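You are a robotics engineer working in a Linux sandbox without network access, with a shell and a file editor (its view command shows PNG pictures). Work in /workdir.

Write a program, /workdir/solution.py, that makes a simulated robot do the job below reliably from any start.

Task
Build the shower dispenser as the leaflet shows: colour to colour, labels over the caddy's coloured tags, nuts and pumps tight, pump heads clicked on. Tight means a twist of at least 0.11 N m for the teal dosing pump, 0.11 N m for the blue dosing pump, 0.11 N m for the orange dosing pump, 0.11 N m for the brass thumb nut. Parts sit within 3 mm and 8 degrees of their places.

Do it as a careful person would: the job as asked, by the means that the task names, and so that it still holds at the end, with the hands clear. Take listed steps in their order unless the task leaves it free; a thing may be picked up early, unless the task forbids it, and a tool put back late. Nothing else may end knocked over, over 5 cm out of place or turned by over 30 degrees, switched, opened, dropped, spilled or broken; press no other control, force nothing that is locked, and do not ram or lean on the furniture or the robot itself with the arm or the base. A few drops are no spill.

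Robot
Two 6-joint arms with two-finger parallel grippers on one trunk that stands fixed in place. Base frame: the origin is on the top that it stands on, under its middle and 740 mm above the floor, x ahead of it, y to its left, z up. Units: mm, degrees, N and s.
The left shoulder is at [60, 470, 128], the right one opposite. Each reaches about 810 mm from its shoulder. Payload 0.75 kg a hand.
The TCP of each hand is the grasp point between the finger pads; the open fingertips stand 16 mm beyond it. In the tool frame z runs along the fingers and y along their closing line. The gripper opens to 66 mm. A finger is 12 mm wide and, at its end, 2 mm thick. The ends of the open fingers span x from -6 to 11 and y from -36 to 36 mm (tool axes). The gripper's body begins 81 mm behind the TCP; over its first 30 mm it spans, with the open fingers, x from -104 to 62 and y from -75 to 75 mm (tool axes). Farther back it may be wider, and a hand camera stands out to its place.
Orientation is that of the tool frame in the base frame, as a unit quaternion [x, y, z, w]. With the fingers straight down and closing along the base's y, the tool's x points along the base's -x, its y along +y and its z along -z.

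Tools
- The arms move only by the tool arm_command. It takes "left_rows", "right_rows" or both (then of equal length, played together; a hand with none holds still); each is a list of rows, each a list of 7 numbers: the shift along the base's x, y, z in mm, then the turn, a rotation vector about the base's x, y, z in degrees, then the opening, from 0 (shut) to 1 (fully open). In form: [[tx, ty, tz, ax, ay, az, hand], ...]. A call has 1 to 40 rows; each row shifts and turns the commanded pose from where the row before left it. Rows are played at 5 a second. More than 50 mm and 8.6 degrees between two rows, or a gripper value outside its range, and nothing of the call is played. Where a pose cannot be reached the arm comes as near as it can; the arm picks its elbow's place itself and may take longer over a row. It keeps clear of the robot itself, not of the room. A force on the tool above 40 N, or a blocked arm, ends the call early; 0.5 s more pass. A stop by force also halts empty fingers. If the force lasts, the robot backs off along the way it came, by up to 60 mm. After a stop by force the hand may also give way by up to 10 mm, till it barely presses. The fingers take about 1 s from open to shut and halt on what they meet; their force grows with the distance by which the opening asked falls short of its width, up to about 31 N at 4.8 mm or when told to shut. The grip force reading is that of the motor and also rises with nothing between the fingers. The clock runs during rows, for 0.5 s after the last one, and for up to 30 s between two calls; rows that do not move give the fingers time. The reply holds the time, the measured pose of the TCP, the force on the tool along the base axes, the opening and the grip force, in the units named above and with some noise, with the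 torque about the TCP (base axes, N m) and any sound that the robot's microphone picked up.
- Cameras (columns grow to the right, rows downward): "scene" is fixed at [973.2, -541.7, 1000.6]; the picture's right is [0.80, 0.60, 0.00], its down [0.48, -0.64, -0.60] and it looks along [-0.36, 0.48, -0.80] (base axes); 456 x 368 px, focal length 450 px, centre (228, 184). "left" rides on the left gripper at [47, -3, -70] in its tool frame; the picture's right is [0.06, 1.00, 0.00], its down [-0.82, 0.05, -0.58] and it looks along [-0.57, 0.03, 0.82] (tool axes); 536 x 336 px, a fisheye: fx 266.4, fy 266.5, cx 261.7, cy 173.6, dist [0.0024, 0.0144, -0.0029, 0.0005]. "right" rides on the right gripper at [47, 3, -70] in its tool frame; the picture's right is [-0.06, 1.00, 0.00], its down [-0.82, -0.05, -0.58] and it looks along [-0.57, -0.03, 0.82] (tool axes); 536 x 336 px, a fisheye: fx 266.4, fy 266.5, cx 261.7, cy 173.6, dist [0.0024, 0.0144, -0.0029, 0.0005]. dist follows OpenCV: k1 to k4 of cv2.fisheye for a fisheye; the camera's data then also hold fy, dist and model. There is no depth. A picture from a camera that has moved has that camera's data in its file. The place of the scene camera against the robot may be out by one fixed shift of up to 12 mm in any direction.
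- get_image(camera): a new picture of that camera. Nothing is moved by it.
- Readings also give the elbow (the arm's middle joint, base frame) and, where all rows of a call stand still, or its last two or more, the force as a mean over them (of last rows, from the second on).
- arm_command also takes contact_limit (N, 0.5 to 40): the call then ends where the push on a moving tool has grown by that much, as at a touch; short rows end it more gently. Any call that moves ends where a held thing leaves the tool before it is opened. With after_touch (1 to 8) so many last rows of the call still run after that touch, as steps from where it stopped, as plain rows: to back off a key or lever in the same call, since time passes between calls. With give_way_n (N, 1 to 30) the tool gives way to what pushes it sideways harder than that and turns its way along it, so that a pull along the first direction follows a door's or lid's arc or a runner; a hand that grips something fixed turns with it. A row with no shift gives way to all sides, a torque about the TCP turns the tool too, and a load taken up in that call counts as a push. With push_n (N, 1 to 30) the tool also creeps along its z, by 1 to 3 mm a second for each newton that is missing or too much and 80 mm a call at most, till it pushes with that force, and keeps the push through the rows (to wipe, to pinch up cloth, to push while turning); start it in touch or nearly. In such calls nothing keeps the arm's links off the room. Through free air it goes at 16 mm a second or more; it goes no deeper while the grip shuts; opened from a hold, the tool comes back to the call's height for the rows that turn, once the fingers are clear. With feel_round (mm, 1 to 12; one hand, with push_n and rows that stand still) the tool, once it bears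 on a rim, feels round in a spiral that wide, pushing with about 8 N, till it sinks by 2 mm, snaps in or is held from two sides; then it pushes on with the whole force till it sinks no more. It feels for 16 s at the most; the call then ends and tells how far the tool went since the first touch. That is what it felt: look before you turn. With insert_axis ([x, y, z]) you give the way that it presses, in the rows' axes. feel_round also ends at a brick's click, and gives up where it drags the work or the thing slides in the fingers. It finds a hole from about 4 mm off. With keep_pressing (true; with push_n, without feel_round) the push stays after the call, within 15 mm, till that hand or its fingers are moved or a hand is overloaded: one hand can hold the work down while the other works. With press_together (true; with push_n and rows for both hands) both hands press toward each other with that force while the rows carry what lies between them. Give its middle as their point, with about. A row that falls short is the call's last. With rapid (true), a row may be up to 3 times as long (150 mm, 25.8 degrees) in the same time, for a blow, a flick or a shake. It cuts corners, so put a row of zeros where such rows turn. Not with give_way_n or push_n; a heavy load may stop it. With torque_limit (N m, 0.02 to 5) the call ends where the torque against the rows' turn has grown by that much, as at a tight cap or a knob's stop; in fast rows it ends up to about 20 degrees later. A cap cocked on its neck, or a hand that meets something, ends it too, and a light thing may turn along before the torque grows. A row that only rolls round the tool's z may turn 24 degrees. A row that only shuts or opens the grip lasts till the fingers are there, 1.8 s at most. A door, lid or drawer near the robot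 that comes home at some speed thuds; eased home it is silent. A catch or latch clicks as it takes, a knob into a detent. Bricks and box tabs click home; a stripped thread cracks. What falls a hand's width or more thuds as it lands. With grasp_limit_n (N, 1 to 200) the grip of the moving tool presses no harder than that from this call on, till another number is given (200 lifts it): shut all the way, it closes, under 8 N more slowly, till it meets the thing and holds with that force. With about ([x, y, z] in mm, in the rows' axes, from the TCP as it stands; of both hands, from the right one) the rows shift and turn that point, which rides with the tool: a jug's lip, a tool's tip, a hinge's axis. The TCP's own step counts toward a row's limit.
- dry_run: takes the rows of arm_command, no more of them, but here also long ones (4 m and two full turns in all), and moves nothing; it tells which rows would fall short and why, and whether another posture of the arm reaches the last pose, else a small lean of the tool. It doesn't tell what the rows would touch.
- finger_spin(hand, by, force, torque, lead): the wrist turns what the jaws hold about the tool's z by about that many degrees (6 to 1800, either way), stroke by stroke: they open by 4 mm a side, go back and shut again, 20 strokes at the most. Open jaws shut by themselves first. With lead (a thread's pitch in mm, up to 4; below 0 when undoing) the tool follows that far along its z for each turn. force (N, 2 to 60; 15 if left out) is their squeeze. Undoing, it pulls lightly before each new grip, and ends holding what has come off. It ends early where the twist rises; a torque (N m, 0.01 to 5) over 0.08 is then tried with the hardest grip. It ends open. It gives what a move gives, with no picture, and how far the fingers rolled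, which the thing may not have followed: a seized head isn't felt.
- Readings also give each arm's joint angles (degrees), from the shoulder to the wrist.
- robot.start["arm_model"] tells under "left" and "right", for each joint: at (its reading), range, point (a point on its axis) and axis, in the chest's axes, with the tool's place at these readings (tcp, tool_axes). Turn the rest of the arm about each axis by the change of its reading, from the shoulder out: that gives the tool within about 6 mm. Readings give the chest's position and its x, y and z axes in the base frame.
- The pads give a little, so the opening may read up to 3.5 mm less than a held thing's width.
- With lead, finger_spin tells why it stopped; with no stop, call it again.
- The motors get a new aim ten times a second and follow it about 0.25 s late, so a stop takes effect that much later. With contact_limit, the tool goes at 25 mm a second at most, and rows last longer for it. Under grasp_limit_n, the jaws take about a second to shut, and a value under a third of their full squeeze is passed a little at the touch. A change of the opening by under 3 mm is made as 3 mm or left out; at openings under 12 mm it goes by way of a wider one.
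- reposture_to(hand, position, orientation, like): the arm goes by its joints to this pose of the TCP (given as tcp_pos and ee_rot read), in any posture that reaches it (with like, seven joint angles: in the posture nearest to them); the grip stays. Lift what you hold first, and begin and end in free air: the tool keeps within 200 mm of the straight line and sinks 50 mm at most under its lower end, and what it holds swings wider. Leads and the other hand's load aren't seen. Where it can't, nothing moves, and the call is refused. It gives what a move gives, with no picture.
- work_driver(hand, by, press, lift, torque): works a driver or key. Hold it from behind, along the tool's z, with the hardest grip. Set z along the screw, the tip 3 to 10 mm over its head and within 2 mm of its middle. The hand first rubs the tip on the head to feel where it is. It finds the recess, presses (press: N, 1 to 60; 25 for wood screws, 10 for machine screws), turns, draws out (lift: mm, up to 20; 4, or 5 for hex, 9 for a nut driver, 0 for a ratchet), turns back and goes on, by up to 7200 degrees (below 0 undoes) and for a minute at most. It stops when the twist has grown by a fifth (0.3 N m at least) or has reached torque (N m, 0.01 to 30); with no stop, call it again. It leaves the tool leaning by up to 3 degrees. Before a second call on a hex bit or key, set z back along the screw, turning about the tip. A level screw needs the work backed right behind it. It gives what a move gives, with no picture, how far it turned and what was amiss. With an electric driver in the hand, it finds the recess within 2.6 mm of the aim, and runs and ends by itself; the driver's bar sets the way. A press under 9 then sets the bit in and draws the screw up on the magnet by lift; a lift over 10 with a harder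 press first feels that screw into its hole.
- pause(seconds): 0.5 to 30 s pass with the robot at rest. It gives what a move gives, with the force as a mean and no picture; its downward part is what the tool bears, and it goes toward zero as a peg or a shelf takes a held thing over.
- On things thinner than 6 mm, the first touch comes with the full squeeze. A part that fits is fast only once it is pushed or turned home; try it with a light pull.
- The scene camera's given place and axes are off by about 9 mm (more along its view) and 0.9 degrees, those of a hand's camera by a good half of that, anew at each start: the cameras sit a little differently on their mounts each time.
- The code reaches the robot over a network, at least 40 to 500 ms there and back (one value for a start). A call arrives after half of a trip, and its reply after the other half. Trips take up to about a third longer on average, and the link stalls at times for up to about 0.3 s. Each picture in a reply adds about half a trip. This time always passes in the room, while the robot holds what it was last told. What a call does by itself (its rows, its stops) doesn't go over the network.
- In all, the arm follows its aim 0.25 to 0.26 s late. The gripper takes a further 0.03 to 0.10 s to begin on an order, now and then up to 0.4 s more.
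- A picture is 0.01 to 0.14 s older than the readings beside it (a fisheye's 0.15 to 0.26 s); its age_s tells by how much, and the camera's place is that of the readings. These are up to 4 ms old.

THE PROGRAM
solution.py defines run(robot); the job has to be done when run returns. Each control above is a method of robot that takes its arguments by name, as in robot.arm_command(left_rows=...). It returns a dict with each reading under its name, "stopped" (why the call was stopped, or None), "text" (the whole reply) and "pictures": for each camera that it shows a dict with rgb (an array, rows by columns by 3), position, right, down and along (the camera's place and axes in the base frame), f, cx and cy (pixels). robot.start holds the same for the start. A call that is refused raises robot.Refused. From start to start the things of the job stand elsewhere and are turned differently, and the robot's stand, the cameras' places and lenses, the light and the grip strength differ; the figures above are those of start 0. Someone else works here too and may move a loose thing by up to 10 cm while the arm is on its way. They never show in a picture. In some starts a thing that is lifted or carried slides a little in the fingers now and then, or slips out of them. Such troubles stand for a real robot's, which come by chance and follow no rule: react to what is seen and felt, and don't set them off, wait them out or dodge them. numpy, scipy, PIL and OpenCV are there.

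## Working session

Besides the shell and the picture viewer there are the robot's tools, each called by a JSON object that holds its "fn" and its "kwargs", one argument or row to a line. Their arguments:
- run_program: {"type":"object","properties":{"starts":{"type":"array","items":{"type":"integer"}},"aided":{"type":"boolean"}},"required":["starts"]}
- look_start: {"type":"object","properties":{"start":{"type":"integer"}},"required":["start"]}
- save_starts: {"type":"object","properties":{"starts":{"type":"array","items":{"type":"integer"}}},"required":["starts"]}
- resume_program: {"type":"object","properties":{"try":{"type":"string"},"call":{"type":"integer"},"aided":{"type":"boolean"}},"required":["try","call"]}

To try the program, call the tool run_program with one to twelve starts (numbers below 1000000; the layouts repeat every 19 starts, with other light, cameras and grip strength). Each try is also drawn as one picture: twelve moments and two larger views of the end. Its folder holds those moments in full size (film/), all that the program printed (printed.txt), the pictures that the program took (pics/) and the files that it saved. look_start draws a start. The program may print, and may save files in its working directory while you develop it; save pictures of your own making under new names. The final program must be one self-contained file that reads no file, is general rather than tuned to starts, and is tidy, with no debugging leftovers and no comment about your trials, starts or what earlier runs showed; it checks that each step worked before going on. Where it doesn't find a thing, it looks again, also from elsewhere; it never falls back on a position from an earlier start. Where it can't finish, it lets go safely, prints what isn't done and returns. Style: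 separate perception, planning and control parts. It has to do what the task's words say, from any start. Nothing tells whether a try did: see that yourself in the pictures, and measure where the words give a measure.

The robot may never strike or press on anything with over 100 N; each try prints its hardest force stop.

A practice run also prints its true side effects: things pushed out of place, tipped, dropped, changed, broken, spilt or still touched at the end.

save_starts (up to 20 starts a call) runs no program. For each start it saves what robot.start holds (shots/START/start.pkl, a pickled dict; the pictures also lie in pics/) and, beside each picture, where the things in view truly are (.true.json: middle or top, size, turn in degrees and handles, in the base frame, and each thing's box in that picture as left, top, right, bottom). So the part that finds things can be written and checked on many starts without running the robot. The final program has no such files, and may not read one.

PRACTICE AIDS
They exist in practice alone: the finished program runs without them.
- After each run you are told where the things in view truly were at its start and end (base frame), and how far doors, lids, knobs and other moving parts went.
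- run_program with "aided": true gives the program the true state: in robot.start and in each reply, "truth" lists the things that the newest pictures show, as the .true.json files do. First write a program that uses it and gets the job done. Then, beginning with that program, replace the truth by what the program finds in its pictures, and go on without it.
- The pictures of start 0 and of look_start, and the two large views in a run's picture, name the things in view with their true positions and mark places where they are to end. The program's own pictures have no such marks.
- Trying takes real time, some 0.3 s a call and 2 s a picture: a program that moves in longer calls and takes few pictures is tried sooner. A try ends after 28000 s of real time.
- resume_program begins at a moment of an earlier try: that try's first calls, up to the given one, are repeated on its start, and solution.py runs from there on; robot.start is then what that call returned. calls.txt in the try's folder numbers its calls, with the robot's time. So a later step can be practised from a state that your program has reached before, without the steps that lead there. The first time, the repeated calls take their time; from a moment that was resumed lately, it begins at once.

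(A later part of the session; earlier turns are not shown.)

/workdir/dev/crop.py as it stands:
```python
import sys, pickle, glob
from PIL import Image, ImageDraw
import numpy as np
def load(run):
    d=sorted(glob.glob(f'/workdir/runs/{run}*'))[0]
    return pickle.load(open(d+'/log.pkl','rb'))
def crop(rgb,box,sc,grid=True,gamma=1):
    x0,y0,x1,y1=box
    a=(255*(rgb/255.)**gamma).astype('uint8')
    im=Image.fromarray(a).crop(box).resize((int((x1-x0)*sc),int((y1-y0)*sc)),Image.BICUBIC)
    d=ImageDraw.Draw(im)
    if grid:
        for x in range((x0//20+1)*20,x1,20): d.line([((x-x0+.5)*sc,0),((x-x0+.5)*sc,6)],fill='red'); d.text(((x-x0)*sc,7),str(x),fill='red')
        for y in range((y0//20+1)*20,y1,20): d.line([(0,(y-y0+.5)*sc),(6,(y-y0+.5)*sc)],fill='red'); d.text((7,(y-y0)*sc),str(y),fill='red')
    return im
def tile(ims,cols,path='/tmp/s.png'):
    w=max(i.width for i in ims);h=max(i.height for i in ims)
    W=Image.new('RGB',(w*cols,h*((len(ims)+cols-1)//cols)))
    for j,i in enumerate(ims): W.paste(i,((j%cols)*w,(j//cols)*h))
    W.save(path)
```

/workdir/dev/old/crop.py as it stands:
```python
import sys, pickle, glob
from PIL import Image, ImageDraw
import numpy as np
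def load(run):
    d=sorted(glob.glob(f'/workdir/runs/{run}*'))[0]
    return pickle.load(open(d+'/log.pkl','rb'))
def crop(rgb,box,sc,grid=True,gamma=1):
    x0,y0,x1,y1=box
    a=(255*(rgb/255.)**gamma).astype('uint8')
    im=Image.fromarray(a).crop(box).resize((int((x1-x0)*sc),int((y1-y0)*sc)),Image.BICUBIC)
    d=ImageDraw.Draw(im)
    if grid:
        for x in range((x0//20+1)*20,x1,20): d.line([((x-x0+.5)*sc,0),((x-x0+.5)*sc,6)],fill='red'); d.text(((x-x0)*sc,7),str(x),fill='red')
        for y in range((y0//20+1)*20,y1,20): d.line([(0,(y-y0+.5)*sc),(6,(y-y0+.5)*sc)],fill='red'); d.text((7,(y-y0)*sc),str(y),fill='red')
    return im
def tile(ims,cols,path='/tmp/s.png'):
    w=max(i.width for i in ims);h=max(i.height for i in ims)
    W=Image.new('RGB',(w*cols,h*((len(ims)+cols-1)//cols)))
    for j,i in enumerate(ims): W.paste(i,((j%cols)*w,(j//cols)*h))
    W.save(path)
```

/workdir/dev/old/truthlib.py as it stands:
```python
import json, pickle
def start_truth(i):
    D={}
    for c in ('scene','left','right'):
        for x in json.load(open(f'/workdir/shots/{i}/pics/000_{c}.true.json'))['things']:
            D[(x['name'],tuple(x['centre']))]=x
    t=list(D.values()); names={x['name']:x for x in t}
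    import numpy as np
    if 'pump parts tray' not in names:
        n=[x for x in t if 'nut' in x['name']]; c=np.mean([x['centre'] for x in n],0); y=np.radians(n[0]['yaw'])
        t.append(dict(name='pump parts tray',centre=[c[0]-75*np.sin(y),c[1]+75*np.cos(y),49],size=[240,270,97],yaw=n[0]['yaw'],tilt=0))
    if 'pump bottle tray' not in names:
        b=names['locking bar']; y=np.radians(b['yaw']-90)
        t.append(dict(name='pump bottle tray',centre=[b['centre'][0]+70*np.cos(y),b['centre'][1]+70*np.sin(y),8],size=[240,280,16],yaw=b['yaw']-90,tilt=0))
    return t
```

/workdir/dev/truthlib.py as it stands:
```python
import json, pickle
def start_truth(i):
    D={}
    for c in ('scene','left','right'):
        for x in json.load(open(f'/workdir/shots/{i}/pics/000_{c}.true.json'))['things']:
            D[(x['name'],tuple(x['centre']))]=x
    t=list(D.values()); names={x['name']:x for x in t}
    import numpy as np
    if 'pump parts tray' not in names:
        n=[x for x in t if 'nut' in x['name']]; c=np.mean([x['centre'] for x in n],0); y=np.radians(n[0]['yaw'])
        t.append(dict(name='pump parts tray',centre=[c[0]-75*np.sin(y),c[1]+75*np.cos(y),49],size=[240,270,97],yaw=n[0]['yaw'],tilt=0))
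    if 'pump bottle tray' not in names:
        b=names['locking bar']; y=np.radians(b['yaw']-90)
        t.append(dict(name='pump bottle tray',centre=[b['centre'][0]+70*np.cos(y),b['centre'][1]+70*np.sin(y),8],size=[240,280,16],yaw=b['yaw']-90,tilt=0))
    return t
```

```bash
cd /workdir/runs; for s in 027_start8 027_start0 027_start4; do echo == $s; grep -E "settled|below|snap|pushed|SETBACK|CHECKPOINT" $s/log.txt | cut -c1-190 | sed 's/caddy \[.*//' ; done | head -150
```

```text
== 027_start8
#45 CHECKPOINT caddy t 118.80 cpu 37
#45 CHECKPOINT teal bottle t 118.80 cpu 38
#47 CHECKPOINT blue bottle t 154.50 cpu 38
#47 CHECKPOINT orange bottle t 154.50 cpu 38
#61 CHECKPOINT caddy t 191.10 cpu 43
#63 CHECKPOINT caddy t 200.50 cpu 44
#80 settled 2 [-0.2 -0.5 -0.5 -0.0 0.1 -0.1] || true [-67.  -1.  32.] yaw 1 tilt 0 
#83 below? 6.60 15.30 [-0.0 0.0] 1.20 || true [-67.   0.  14.] yaw 1 tilt 2 
#86 below? 1.13 4 [2.0 3.0] 9.90 || true [-66.  -1.   9.] yaw 1 tilt 0 
#93 CHECKPOINT teal bottle t 258.10 cpu 46
#110 settled 0 [-0.0 -0.4 -0.4 -0.2 -0.3 0.5] || true [-1.  0. 33.] yaw 1 tilt 1 
#113 below? 9.02 15.30 [0.2 -1.0] -1.10 || true [ 0.  0. 18.] yaw 1 tilt 0 
#116 below? -0.49 4 [0.7 1.0] 9.90 || true [0. 0. 9.] yaw 1 tilt 0 
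#124 CHECKPOINT blue bottle t 314.60 cpu 48
#157 settled 3 [-0.1 0.8 -3.0 0.3 0.1 0.1] || true [68. -1. 31.] yaw 0 tilt 0 
#160 below? 7.46 15.30 [-0.4 1.7] 0.90 || true [67.  0. 17.] yaw 0 tilt 1 
#163 below? -0.87 4 [-0.7 -0.3] 6.30 || true [67.  1.  9.] yaw 0 tilt 0 
#170 CHECKPOINT orange bottle t 401.10 cpu 53
#188 settled 1 [-0.1 0.4 0.1 0.7 0.3 -0.2] || true [  0.   0. 138.] yaw 0 tilt 2 
#191 below? 22.25 14.50 [0.3 4.2 -0.2 4.0] 10.20 || true [  4.  -1. 132.] yaw 1 tilt 2 
#200 settled 0 [-0.2 -0.7 -3.0 -0.4 -0.4 0.0] || true [  0.   1. 135.] yaw 0 tilt 1 
#203 below? 9.75 14.50 [1.7 -0.5 1.3 -0.5] 0.50 || true [ -1.  -1. 122.] yaw 0 tilt 1 
#206 below? 1.74 4 [1.5 1.5 1.3 1.5] 8.40 || true [  1.  -0. 114.] yaw 0 tilt 1 
#211 CHECKPOINT locking bar t 475.70 cpu 55
#228 settled 0 [-0.5 0.3 -1.2 0.0 0.4 -0.2] || true [-117.    2.  131.] yaw -39 tilt 1 
#231 below? 0.12 3.20 [-2.2 -0.2] 2.00 || true [-118.   -1.  122.] yaw -37 tilt 0 
#308 CHECKPOINT first nut t 680.20 cpu 58
#326 settled 2 [-0.4 -0.0 -0.9 -0.1 0.0 -0.4] || true [119.    2.1 133. ] yaw 159 tilt 0 
#329 below? -0.88 3.20 [-0.2 1.3] 8.30 || true [118.   0. 122.] yaw 158 tilt 0 
#405 CHECKPOINT second nut t 887.50 cpu 60
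#407 SETBACK the teal pump is not where it was
#432 below? 58.02 78.20 [-0.2 -0.8] 2.50 || true [ -1.    0.  180.8] yaw -28 tilt 0 
#435 settled 0 [-0.1 0.2 0.3 -0.1 0.1 0.3] || true [  0.    1.  135.8] yaw -28 tilt 0 
#438 below? 0.00 3.80 [0.2 -0.1] 4.70 || true [ -1.    0.  123.8] yaw -28 tilt 1 
#477 CHECKPOINT blue pump t 1042.10 cpu 76
#492 below? 57.89 78.20 [0.1 -0.3] 3.10 || true [ 67.   -0.8 180.8] yaw 58 tilt 0 
#498 settled 3 [-0.4 0.0 -1.9 0.1 -0.2 -0.3] || true [ 67.    0.2 133.8] yaw 58 tilt 1 
#501 below? -0.54 3.80 [0.0 -1.4] 6.00 || true [ 65.    0.1 122.8] yaw 57 tilt 0 
#544 CHECKPOINT orange pump t 1166.40 cpu 80
#546 SETBACK the teal pump is not where it was
#557 SETBACK the teal pump is not where it was
#568 SETBACK the teal pump is not where it was
#579 SETBACK the teal pump is not where it was
== 027_start0
#45 CHECKPOINT caddy t 111.80 cpu 42
#45 CHECKPOINT teal bottle t 111.80 cpu 42
#45 CHECKPOINT blue bottle t 111.80 cpu 43
#45 CHECKPOINT orange bottle t 111.80 cpu 43
#60 SETBACK the blue pump did not stay where it was put
#85 CHECKPOINT caddy t 227.10 cpu 63
#87 CHECKPOINT caddy t 236.30 cpu 64
#103 settled 1 [0.6 -0.3 -1.9 0.1 -0.1 -0.1] || true [-68.   0.  31.] yaw 0 tilt 0 
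#106 below? 9.61 15.30 [-0.2 -0.3] 1.80 || true [-67.   0.  18.] yaw 1 tilt 1 
#109 below? 0.20 4 [1.5 2.7] 10.40 || true [-66.   0.   9.] yaw 1 tilt 0 
#116 CHECKPOINT teal bottle t 289.60 cpu 66
#135 settled 4 [-0.3 -0.5 1.0 0.1 -0.4 -0.0] || true [ 0.  0. 32.] yaw 1 tilt 1 
#138 below? 19.78 15.30 [0.2 0.2] 2.90 || true [-1.  0. 27.] yaw 2 tilt 1 
#151 settled 4 [0.6 0.3 -3.0 0.0 -0.2 -0.3] || true [ 2.  0. 29.] yaw -1 tilt 0 
#154 below? 15.27 15.30 [-1.1 -0.9] 1.60 || true [ 0.  1. 23.] yaw 0 tilt 1 
#157 below? 2.32 4 [-1.8 -2.3] 4.50 || true [-1.  1. 10.] yaw 0 tilt 2 
#165 CHECKPOINT blue bottle t 370.90 cpu 68
#187 settled 5 [-0.5 -0.2 -3.6 0.5 0.6 0.0] || true [65. -1. 29.] yaw 0 tilt 0 
#190 below? 11.27 15.30 [1.2 -2.0] 2.70 || true [65. -2. 20.] yaw 0 tilt 2 
#193 below? 1.06 4 [1.3 2.3] 6.70 || true [66. -1. 10.] yaw 0 tilt 1 
#201 CHECKPOINT orange bottle t 434.80 cpu 71
#218 settled 0 [-0.3 0.5 1.2 0.2 0.1 0.1] || true [  1.   1. 136.] yaw -180 tilt 1 
#221 below? 6.34 14.50 [-1.0 0.6 0.5 0.6] 2.00 || true [  1.   1. 117.] yaw -180 tilt 1 
#224 below? 0.73 4 [-0.5 0.5 0.8 0.5] 9.10 || true [  1.   1. 110.] yaw -180 tilt 1 
#229 CHECKPOINT locking bar t 489.90 cpu 72
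#246 settled 0 [-0.2 0.0 0.4 -0.0 -0.4 -0.0] || true [-119.    0.  134.] yaw 49 tilt 1 
#249 below? -1.09 3.20 [0.9 1.0] 6.90 || true [-118.     1.1  122. ] yaw 50 tilt 0 
#321 CHECKPOINT first nut t 687.20 cpu 75
#339 settled 0 [-0.2 0.5 1.8 -0.5 0.3 -0.3] || true [118.1  -0.9 135. ] yaw 89 tilt 1 
#342 below? -1.58 3.20 [-1.7 0.4] 10.20 || true [118.    1.1 122. ] yaw 88 tilt 0 
#415 CHECKPOINT second nut t 874.40 cpu 77
#447 below? 58.80 78.20 [0.4 -0.7] 2.20 || true [-66.   -1.  183.8] yaw 178 tilt 1 
#450 settled 0 [-0.5 0.1 -1.2 0.0 -0.1 -0.3] || true [-65.    0.  135.8] yaw 178 tilt 1 
#453 below? -1.80 3.80 [-1.2 0.9] 2.90 || true [-65.   -1.1 122.8] yaw 178 tilt 0 
#498 CHECKPOINT teal pump t 1033.30 cpu 86
#517 below? 57.17 78.20 [0.3 1.3] 1.70 || true [  3.   -0.9 180.8] yaw -108 tilt 1 
#522 settled 2 [-0.3 -0.4 -5.8 -0.1 0.0 -0.0] || true [  1.   -1.  129.8] yaw -108 tilt 0 
#525 below? -0.66 3.80 [-0.1 -1.7] 5.60 || true [  0.   -1.  122.8] yaw -108 tilt 0 
#568 CHECKPOINT blue pump t 1160.40 cpu 90
#599 below? 55.78 78.20 [0.0 1.2] 2.60 || true [ 66.1  -0.5 178.8] yaw -31 tilt 1 
#603 settled 1 [0.4 -0.4 -0.3 -0.1 0.5 -0.1] || true [ 65.1  -0.6 134.8] yaw -31 tilt 0 
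#606 below? -0.04 3.80 [0.5 -0.4] 4.50 || true [ 65.1  -0.6 122.8] yaw -31 tilt 1 
#655 CHECKPOINT orange pump t 1331.70 cpu 99
#688 settled 2 [0.6 -0.2 1.8 -0.9 -0.6 0.0] || true [-66.4  -0.4 162. ] yaw 0 tilt 1 
#698 pushed 27.00 [2.0 -6.9 24.6] heard: snap [-4.8 2.3 -24.4 2.8 1.9 0.2]
#699 snap? heard: snap [0.0 0.0 0.0] || true [-65.6   1.7 148. ] yaw -14 tilt 5 
#704 CHECKPOINT teal pump head t 1417.80 cpu 102
#722 settled 2 [-0.1 0.2 0.8 0.1 -0.3 0.1] || true [  0.8  -0.7 161. ] yaw 1 tilt 0 
#730 pushed 21.00 [3.1 -4.2 23.8] heard: snap [-0.8 -0.5 -8.3 0.3 0.9 0.1]
#731 snap? heard: snap [0.0 0.0 0.0] || true [  0.7   0.3 147. ] yaw 0 tilt 0 
#736 CHECKPOINT blue pump head t 1472.40 cpu 103
#756 settled 5 [-1.2 0.1 -2.5 0.4 0.7 -0.2] || true [ 65.9  -0.1 158. ] yaw 0 tilt 1 
#761 pushed 12.00 [0.6 -0.2 18.3] heard: snap [-0.0 -0.0 -6.3 0.5 0.3 0.0]
#762 snap? heard: snap [0.0 0.0 0.0] || true [ 65.9  -0.1 147. ] yaw 0 tilt 1 
#767 CHECKPOINT orange pump head t 1527.00 cpu 105
== 027_start4
#45 CHECKPOINT caddy t 114.00 cpu 38
#47 CHECKPOINT teal bottle t 149.50 cpu 39
#47 CHECKPOINT blue bottle t 149.50 cpu 39
#50 CHECKPOINT orange bottle t 160.00 cpu 39
#61 CHECKPOINT caddy t 187.30 cpu 45
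#64 CHECKPOINT caddy t 198.80 cpu 45
#81 settled 2 [0.3 0.8 -4.4 0.2 0.0 0.0] || true [-66.   0.  28.] yaw -1 tilt 0 
#84 below? 9.50 15.30 [-1.2 0.5] 2.20 || true [-66.   1.  18.] yaw -2 tilt 1 
#87 below? 0.51 4 [0.7 1.5] 7.20 || true [-66.   0.   9.] yaw -2 tilt 0 
#94 CHECKPOINT teal bottle t 253.00 cpu 47
#111 settled 1 [0.1 -0.3 -4.5 -0.1 0.1 0.0] || true [ 0. -1. 27.] yaw 0 tilt 0 
#114 below? 13.39 15.30 [-1.4 -2.8] 1.60 || true [-1.  0. 21.] yaw 1 tilt 1 
#117 below? 1.55 4 [-1.0 0.8] 6.50 || true [0. 0. 9.] yaw 1 tilt 0 
#125 CHECKPOINT blue bottle t 311.90 cpu 50
#142 settled 1 [-0.4 -0.4 -0.4 0.1 0.0 -0.0] || true [65.  0. 32.] yaw 0 tilt 1 
#145 below? 15.23 15.30 [-0.6 0.2] -0.10 || true [65.  0. 24.] yaw 0 tilt 0 
#148 below? 0.42 4 [0.2 3.9] 7.00 || true [67.  0.  9.] yaw 0 tilt 0 
#156 CHECKPOINT orange bottle t 369.90 cpu 52
#173 settled 2 [-0.1 0.5 0.6 0.0 0.1 0.0] || true [  0.   1. 136.] yaw 0 tilt 1 
#176 below? 9.63 14.50 [-3.0 0.4 -1.2 0.4] 3.30 || true [ -0.   2. 120.] yaw 1 tilt 4 
#179 below? 9.42 4 [-2.6 0.3 -1.2 0.4] 14.10 || true [ -0.   2. 119.] yaw 1 tilt 4 
#185 CHECKPOINT locking bar t 426.00 cpu 54
#204 settled 2 [0.5 0.6 -5.2 0.4 -0.0 -0.1] || true [-118.    -1.1  126. ] yaw -54 tilt 1 
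#207 below? 6.92 3.20 [4.8 3.2] 4.20 || true [-114.9   -5.   128. ] yaw -53 tilt 3 
#216 settled 0 [-0.2 -0.6 -0.6 -0.3 -0.2 0.1] || true [-118.     0.9  131. ] yaw -54 tilt 3 
#219 below? 1.44 3.20 [-3.1 1.8] 0.30 || true [-118.     0.9  122. ] yaw -54 tilt 0 
#288 SETBACK the first nut binds before it is down
#325 SETBACK the first nut binds before it is down
#367 SETBACK the first nut binds before it is down
#404 SETBACK the first nut binds before it is down
#441 SETBACK the first nut binds before it is down
#464 SETBACK the caddy does not show past the hand
#488 settled 2 [-0.2 0.2 -2.6 0.4 -0.2 0.0] || true [119.3   0.3 130. ] yaw 85 tilt 1 
#491 below? -0.15 3.20 [-2.0 -1.2] 10.60 || true [118.2  -0.8 122. ] yaw 83 tilt 0 
#560 CHECKPOINT second nut t 1189.30 cpu 78
```

```bash
cd /workdir/dev; cat devlib.py; cat tc.py; python tc.py 027_start0 686 700 "teal pump head" | cut -c1-220; python tc.py 027_start0 720 731 "blue pump head" | cut -c1-220;  python tc.py 027_start0 755 762 "orange pump head" | cut -c1-220
```

```text
from job import *
from crop import load, crop, tile
from PIL import Image, ImageDraw
import pickle, time, glob
np.set_printoptions(precision=2,suppress=True,linewidth=200)
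def overlay(view,items,box=None,sc=3,gamma=.8):
    """items: (shape, world pose)"""
    box=box or (0,0,view.width,view.height); items=[(s,inv(view.camera)@T) for s,T in items]
    im=crop(view.rgb*(0.6+0.4*view.usable[...,None]),box,sc,False,gamma); d=ImageDraw.Draw(im)
    for k,(sh,T) in enumerate(items):
        idx,pix,nor=visible_edges(view,sh,T,[o for j,o in enumerate(items) if j!=k])
        if not len(idx): continue
        off,bel=edge_offsets(view,pix,nor,sh.paints[idx],.8)
        for p,o in zip((pix-box[:2]+.5)*sc,bel): d.rectangle([p[0]-.5,p[1]-.5,p[0]+.5,p[1]+.5],fill='magenta' if o>.4 else 'red')
    return im
def around(view,sh,T,m=10):
    p=view.pixels_of(apply(T,sh.points)); lo=np.clip(p.min(0)-m,0,[view.width-20,view.height-20]); hi=np.maximum(np.minimum(p.max(0)+m,[view.width,view.height]),lo+20)
    return (int(lo[0]),int(lo[1]),int(hi[0]),int(hi[1]))
def zoom(v,sh,T,w=330,h=260,extra=(),m=10):
    b=around(v,sh,T,m); return overlay(v,[(sh,T),*extra],b,min(w/(b[2]-b[0]),h/(b[3]-b[1]),6))
from truthlib import start_truth
class Stub: pass
def rundir(tag): return sorted(glob.glob(f'/workdir/runs/{tag}'))[0]
def load_views(d,upto=None):
    C=pickle.load(open(d+'/calls.pkl','rb')); r=Stub(); r.start=C[0][2]; j=Job(r); V=[]
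    for name,kw,rep in C[1:upto]:
        if name=='get_image':
            V.append(j.eyes.view(rep['pictures'][kw['camera']],dict(zip(SIDES,j.arms)).get(kw['camera']))); V[-1].truth=rep.get('truth')
        elif 'left_tcp_pos' in rep:
            for a in j.arms: a.read(rep)
    return j,V
NAMES={'caddy':'dispenser caddy','leaflet':'dispenser leaflet','parts tray':'pump parts tray','bottle tray':'pump bottle tray','locking bar':'locking bar','first nut':'brass thumb nut','second nut':'brass thumb nut'}
for c in COLOURS: NAMES.update({c+' bottle':c+' pump bottle',c+' pump':c+' dosing pump',c+' pump head':c+' pump head'})
def centre(th):
    k=th.kind; return apply(th.T,{PUMP:(0,0,-23.8),HEAD:(0,-10.3,9),BOTTLE:(0,0,61),BAR:(0,0,3),NUT:(0,0,8),CADDY:(0,0,64),LEAFLET:(0,0,133),PARTS_TRAY:(0,0,49),BOTTLE_TRAY:(0,0,8)}[k])
def error(th,truth):
    c=[t for t in truth if t['name']==NAMES[th.name]]
    if th.T is None or not c: return None
    t=min(c,key=lambda t:length(centre(th)-t['centre'])); per={PUMP:0,NUT:0,BOTTLE:90,BAR:180,BOTTLE_TRAY:180,CADDY:180}.get(th.kind,360)
    return np.r_[centre(th)-t['centre'],wrap(azimuth(th.T[:,0])-t['yaw'],per) if per else 0]
import spy
def replay(d,ck):
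    """job restored at checkpoint ck=(run,n); returns j, {call number: view} for the run d that was resumed there"""
    C=pickle.load(open(f'/workdir/runs/{d}/calls.pkl','rb')); r=Stub(); r.start=C[0][2]
    j=spy.restore(r,pickle.load(open(f'/workdir/runs/{ck[0]}/ck_{ck[1]}.pkl','rb'))); V={}
    base=int(open(f'/workdir/runs/{d}/calls.txt').read().split('\n')[-2].split()[0])-len(C)+1
    for n,(name,kw,rep) in enumerate(C):
        if n and name=='get_image':
            arm=dict(zip(SIDES,j.arms)).get(kw['camera']); v=V[n+base]=j.eyes.view(rep['pictures'][kw['camera']],arm); v.truth=rep.get('truth'); v.arm=arm; v.q=arm and arm.q.copy()
        elif 'left_tcp_pos' in rep:
            for a in j.arms: a.read(rep)
    return j,V
def raw(v,sc=1,box=None): return crop(v.rgb,box or (0,0,v.width,v.height),sc,False,.8)

def session(d):
    """calls of a whole run, and a function at(n) giving (job restored at the last checkpoint before n, view of picture n)"""
    C=pickle.load(open(f'/workdir/runs/{d}/calls.pkl','rb')); cks=sorted(int(f.split('_')[-1][:-4]) for f in glob.glob(f'/workdir/runs/{d}/ck_*'))
    S=pickle.load(open(f'/workdir/runs/{d}/snaps.pkl','rb')) if glob.glob(f'/workdir/runs/{d}/snaps.pkl') else {}
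    def at(n,j=None):
        r=Stub(); r.start=C[0][2]
        j=j or spy.restore(r,pickle.loads(S[n]) if n in S else pickle.load(open(f'/workdir/runs/{d}/ck_{max(k for k in cks if k<=n)}.pkl','rb')))
        rep=[c[2] for c in C[:n] if 'left_tcp_pos' in c[2]][-1]
        for a in j.arms: a.read(rep)
        name,kw,rep=C[n]; assert name=='get_image',(n,name)
        arm=dict(zip(SIDES,j.arms)).get(kw['camera']); v=j.eyes.view(rep['pictures'][kw['camera']],arm); v.truth=rep.get('truth'); v.arm=arm; v.n=n
        return j,v
    return C,at
def pics(C,a,b): return [(n,C[n][1]['camera']) for n in range(a,min(b+1,len(C))) if C[n][0]=='get_image']
import pickle,sys
C=pickle.load(open(f'/workdir/runs/{sys.argv[1]}/calls.pkl','rb'))
a,b=int(sys.argv[2]),int(sys.argv[3]); word=sys.argv[4] if len(sys.argv)>4 else None
for n,(name,kw,r) in list(enumerate(C))[a:b+1]:
    s='left' if 'left_rows' in kw else 'right'
    t=[(t['centre'],t['yaw'],t['tilt']) for t in r.get('truth') or [] if word and word in t['name']]
    if name=='get_image': print(n,'pic',kw['camera'],t)
    else: print(n,s[0],len(kw.get(s+'_rows',[])),r.get(s+'_tcp_pos'),r.get(s+'_force'),r.get(s+'_gripper_width'),(r['stopped'] or '')[:90],[l for l in r['text'].splitlines() if l.startswith('heard')] or '',t)
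686 l 3 [324.0, -19.9, 179.7] [1.6, -5.4, 0.3] 21.8   [([337.0, -25.0, 171.0], 86.0, 1)]
687 l 3 [324.8, -21.0, 180.1] [2.8, -7.5, 1.6] 21.8   [([338.0, -27.0, 171.0], 86.0, 1)]
688 pic scene [([338.0, -27.0, 171.0], 86.0, 1)]
689 l 40 [325.2, -19.2, 174.0] [0.5, -2.5, 1.2] 21.8   [([339.0, -25.0, 165.0], 86.0, 2)]
690 l 3 [325.4, -19.0, 172.9] [1.5, -6.3, 8.6] 21.8   [([339.0, -25.0, 164.0], 86.0, 2)]
691 l 3 [324.9, -18.3, 172.5] [0.5, -0.7, 8.9] 21.8   [([338.0, -24.0, 164.0], 86.0, 1)]
692 l 3 [324.9, -18.0, 172.5] [-0.4, 1.3, 12.7] 21.8   [([338.0, -24.0, 164.0], 86.0, 1)]
693 l 3 [324.9, -18.0, 172.4] [2.1, -4.5, 16.7] 21.8   [([338.0, -24.0, 164.0], 86.0, 1)]
694 l 3 [324.8, -18.1, 172.4] [1.3, -4.7, 20.2] 21.8   [([338.0, -24.0, 164.0], 86.0, 1)]
695 l 3 [323.0, -18.2, 164.0] [0.9, -3.7, 21.1] 21.8   [([336.0, -25.0, 162.0], 82.0, 14)]
696 l 3 [321.3, -17.3, 156.2] [-0.4, -1.9, 19.8] 20.5   [([336.0, -26.0, 161.0], 72.0, 8)]
697 l 3 [321.2, -17.3, 155.9] [2.4, -3.0, 22.9] 20.5   [([336.0, -26.0, 160.0], 72.0, 8)]
698 l 3 [320.5, -16.8, 149.9] [2.0, -6.9, 24.6] 20.1  ['heard: snap'] [([336.0, -26.0, 157.0], 72.0, 5)]
699 pic scene [([336.0, -26.0, 157.0], 72.0, 5)]
700 l 5 [320.3, -16.8, 149.9] [1.1, -4.7, 3.2] 20.1   [([336.0, -26.0, 157.0], 72.0, 5)]
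720 l 3 [330.3, 40.6, 176.8] [4.0, -9.2, 2.2] 21.8   [([343.0, 39.0, 170.0], 87.0, 0)]
721 l 3 [330.2, 41.6, 176.9] [4.4, -9.5, 1.7] 21.8   [([343.0, 40.0, 170.0], 87.0, 0)]
722 pic scene [([343.0, 40.0, 170.0], 87.0, 0)]
723 l 40 [330.9, 42.6, 170.9] [3.8, -7.8, 5.0] 21.8   [([343.0, 41.0, 164.0], 87.0, 1)]
724 l 3 [330.3, 43.7, 170.9] [-0.1, -0.3, 4.2] 21.8   [([343.0, 42.0, 164.0], 87.0, 1)]
725 l 3 [330.7, 42.5, 170.5] [2.0, -6.2, 10.2] 21.8   [([343.0, 41.0, 163.0], 87.0, 1)]
726 l 3 [330.3, 42.8, 170.4] [-0.2, 1.2, 12.0] 21.8   [([342.0, 41.0, 163.0], 87.0, 1)]
727 l 3 [330.4, 42.5, 170.2] [-0.4, 0.0, 14.4] 21.8   [([343.0, 41.0, 163.0], 87.0, 1)]
728 l 3 [329.8, 42.7, 166.9] [-0.2, -0.1, 16.7] 21.8   [([342.0, 41.0, 159.0], 87.0, 1)]
729 l 3 [329.7, 42.4, 166.8] [-1.8, 3.8, 19.2] 21.8   [([342.0, 41.0, 159.0], 87.0, 1)]
730 l 3 [330.1, 42.1, 162.7] [3.1, -4.2, 23.8] 21.8  ['heard: snap'] [([342.0, 40.0, 156.0], 86.0, 0)]
731 pic scene [([342.0, 40.0, 156.0], 86.0, 0)]
755 l 3 [336.2, 108.5, 173.7] [-2.1, 1.5, 0.1] 21.1   [([347.0, 105.0, 167.0], 86.0, 1)]
756 pic scene [([347.0, 105.0, 167.0], 86.0, 1)]
757 l 40 [336.3, 108.5, 167.5] [-3.0, 1.4, 3.2] 20.8   [([347.0, 105.0, 162.0], 86.0, 1)]
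758 l 3 [336.2, 108.5, 167.0] [-0.9, 0.7, 8.5] 20.8   [([347.0, 105.0, 161.0], 86.0, 1)]
759 l 3 [336.4, 108.6, 165.9] [-0.6, -0.5, 13.7] 20.8   [([347.0, 105.0, 160.0], 86.0, 1)]
760 l 3 [336.5, 108.5, 165.0] [-1.2, -0.5, 17.0] 20.8   [([347.0, 105.0, 159.0], 86.0, 1)]
761 l 3 [336.3, 108.5, 161.3] [0.6, -0.2, 18.3] 20.8  ['heard: snap'] [([347.0, 105.0, 156.0], 86.0, 1)]
762 pic scene [([347.0, 105.0, 156.0], 86.0, 1)]
```

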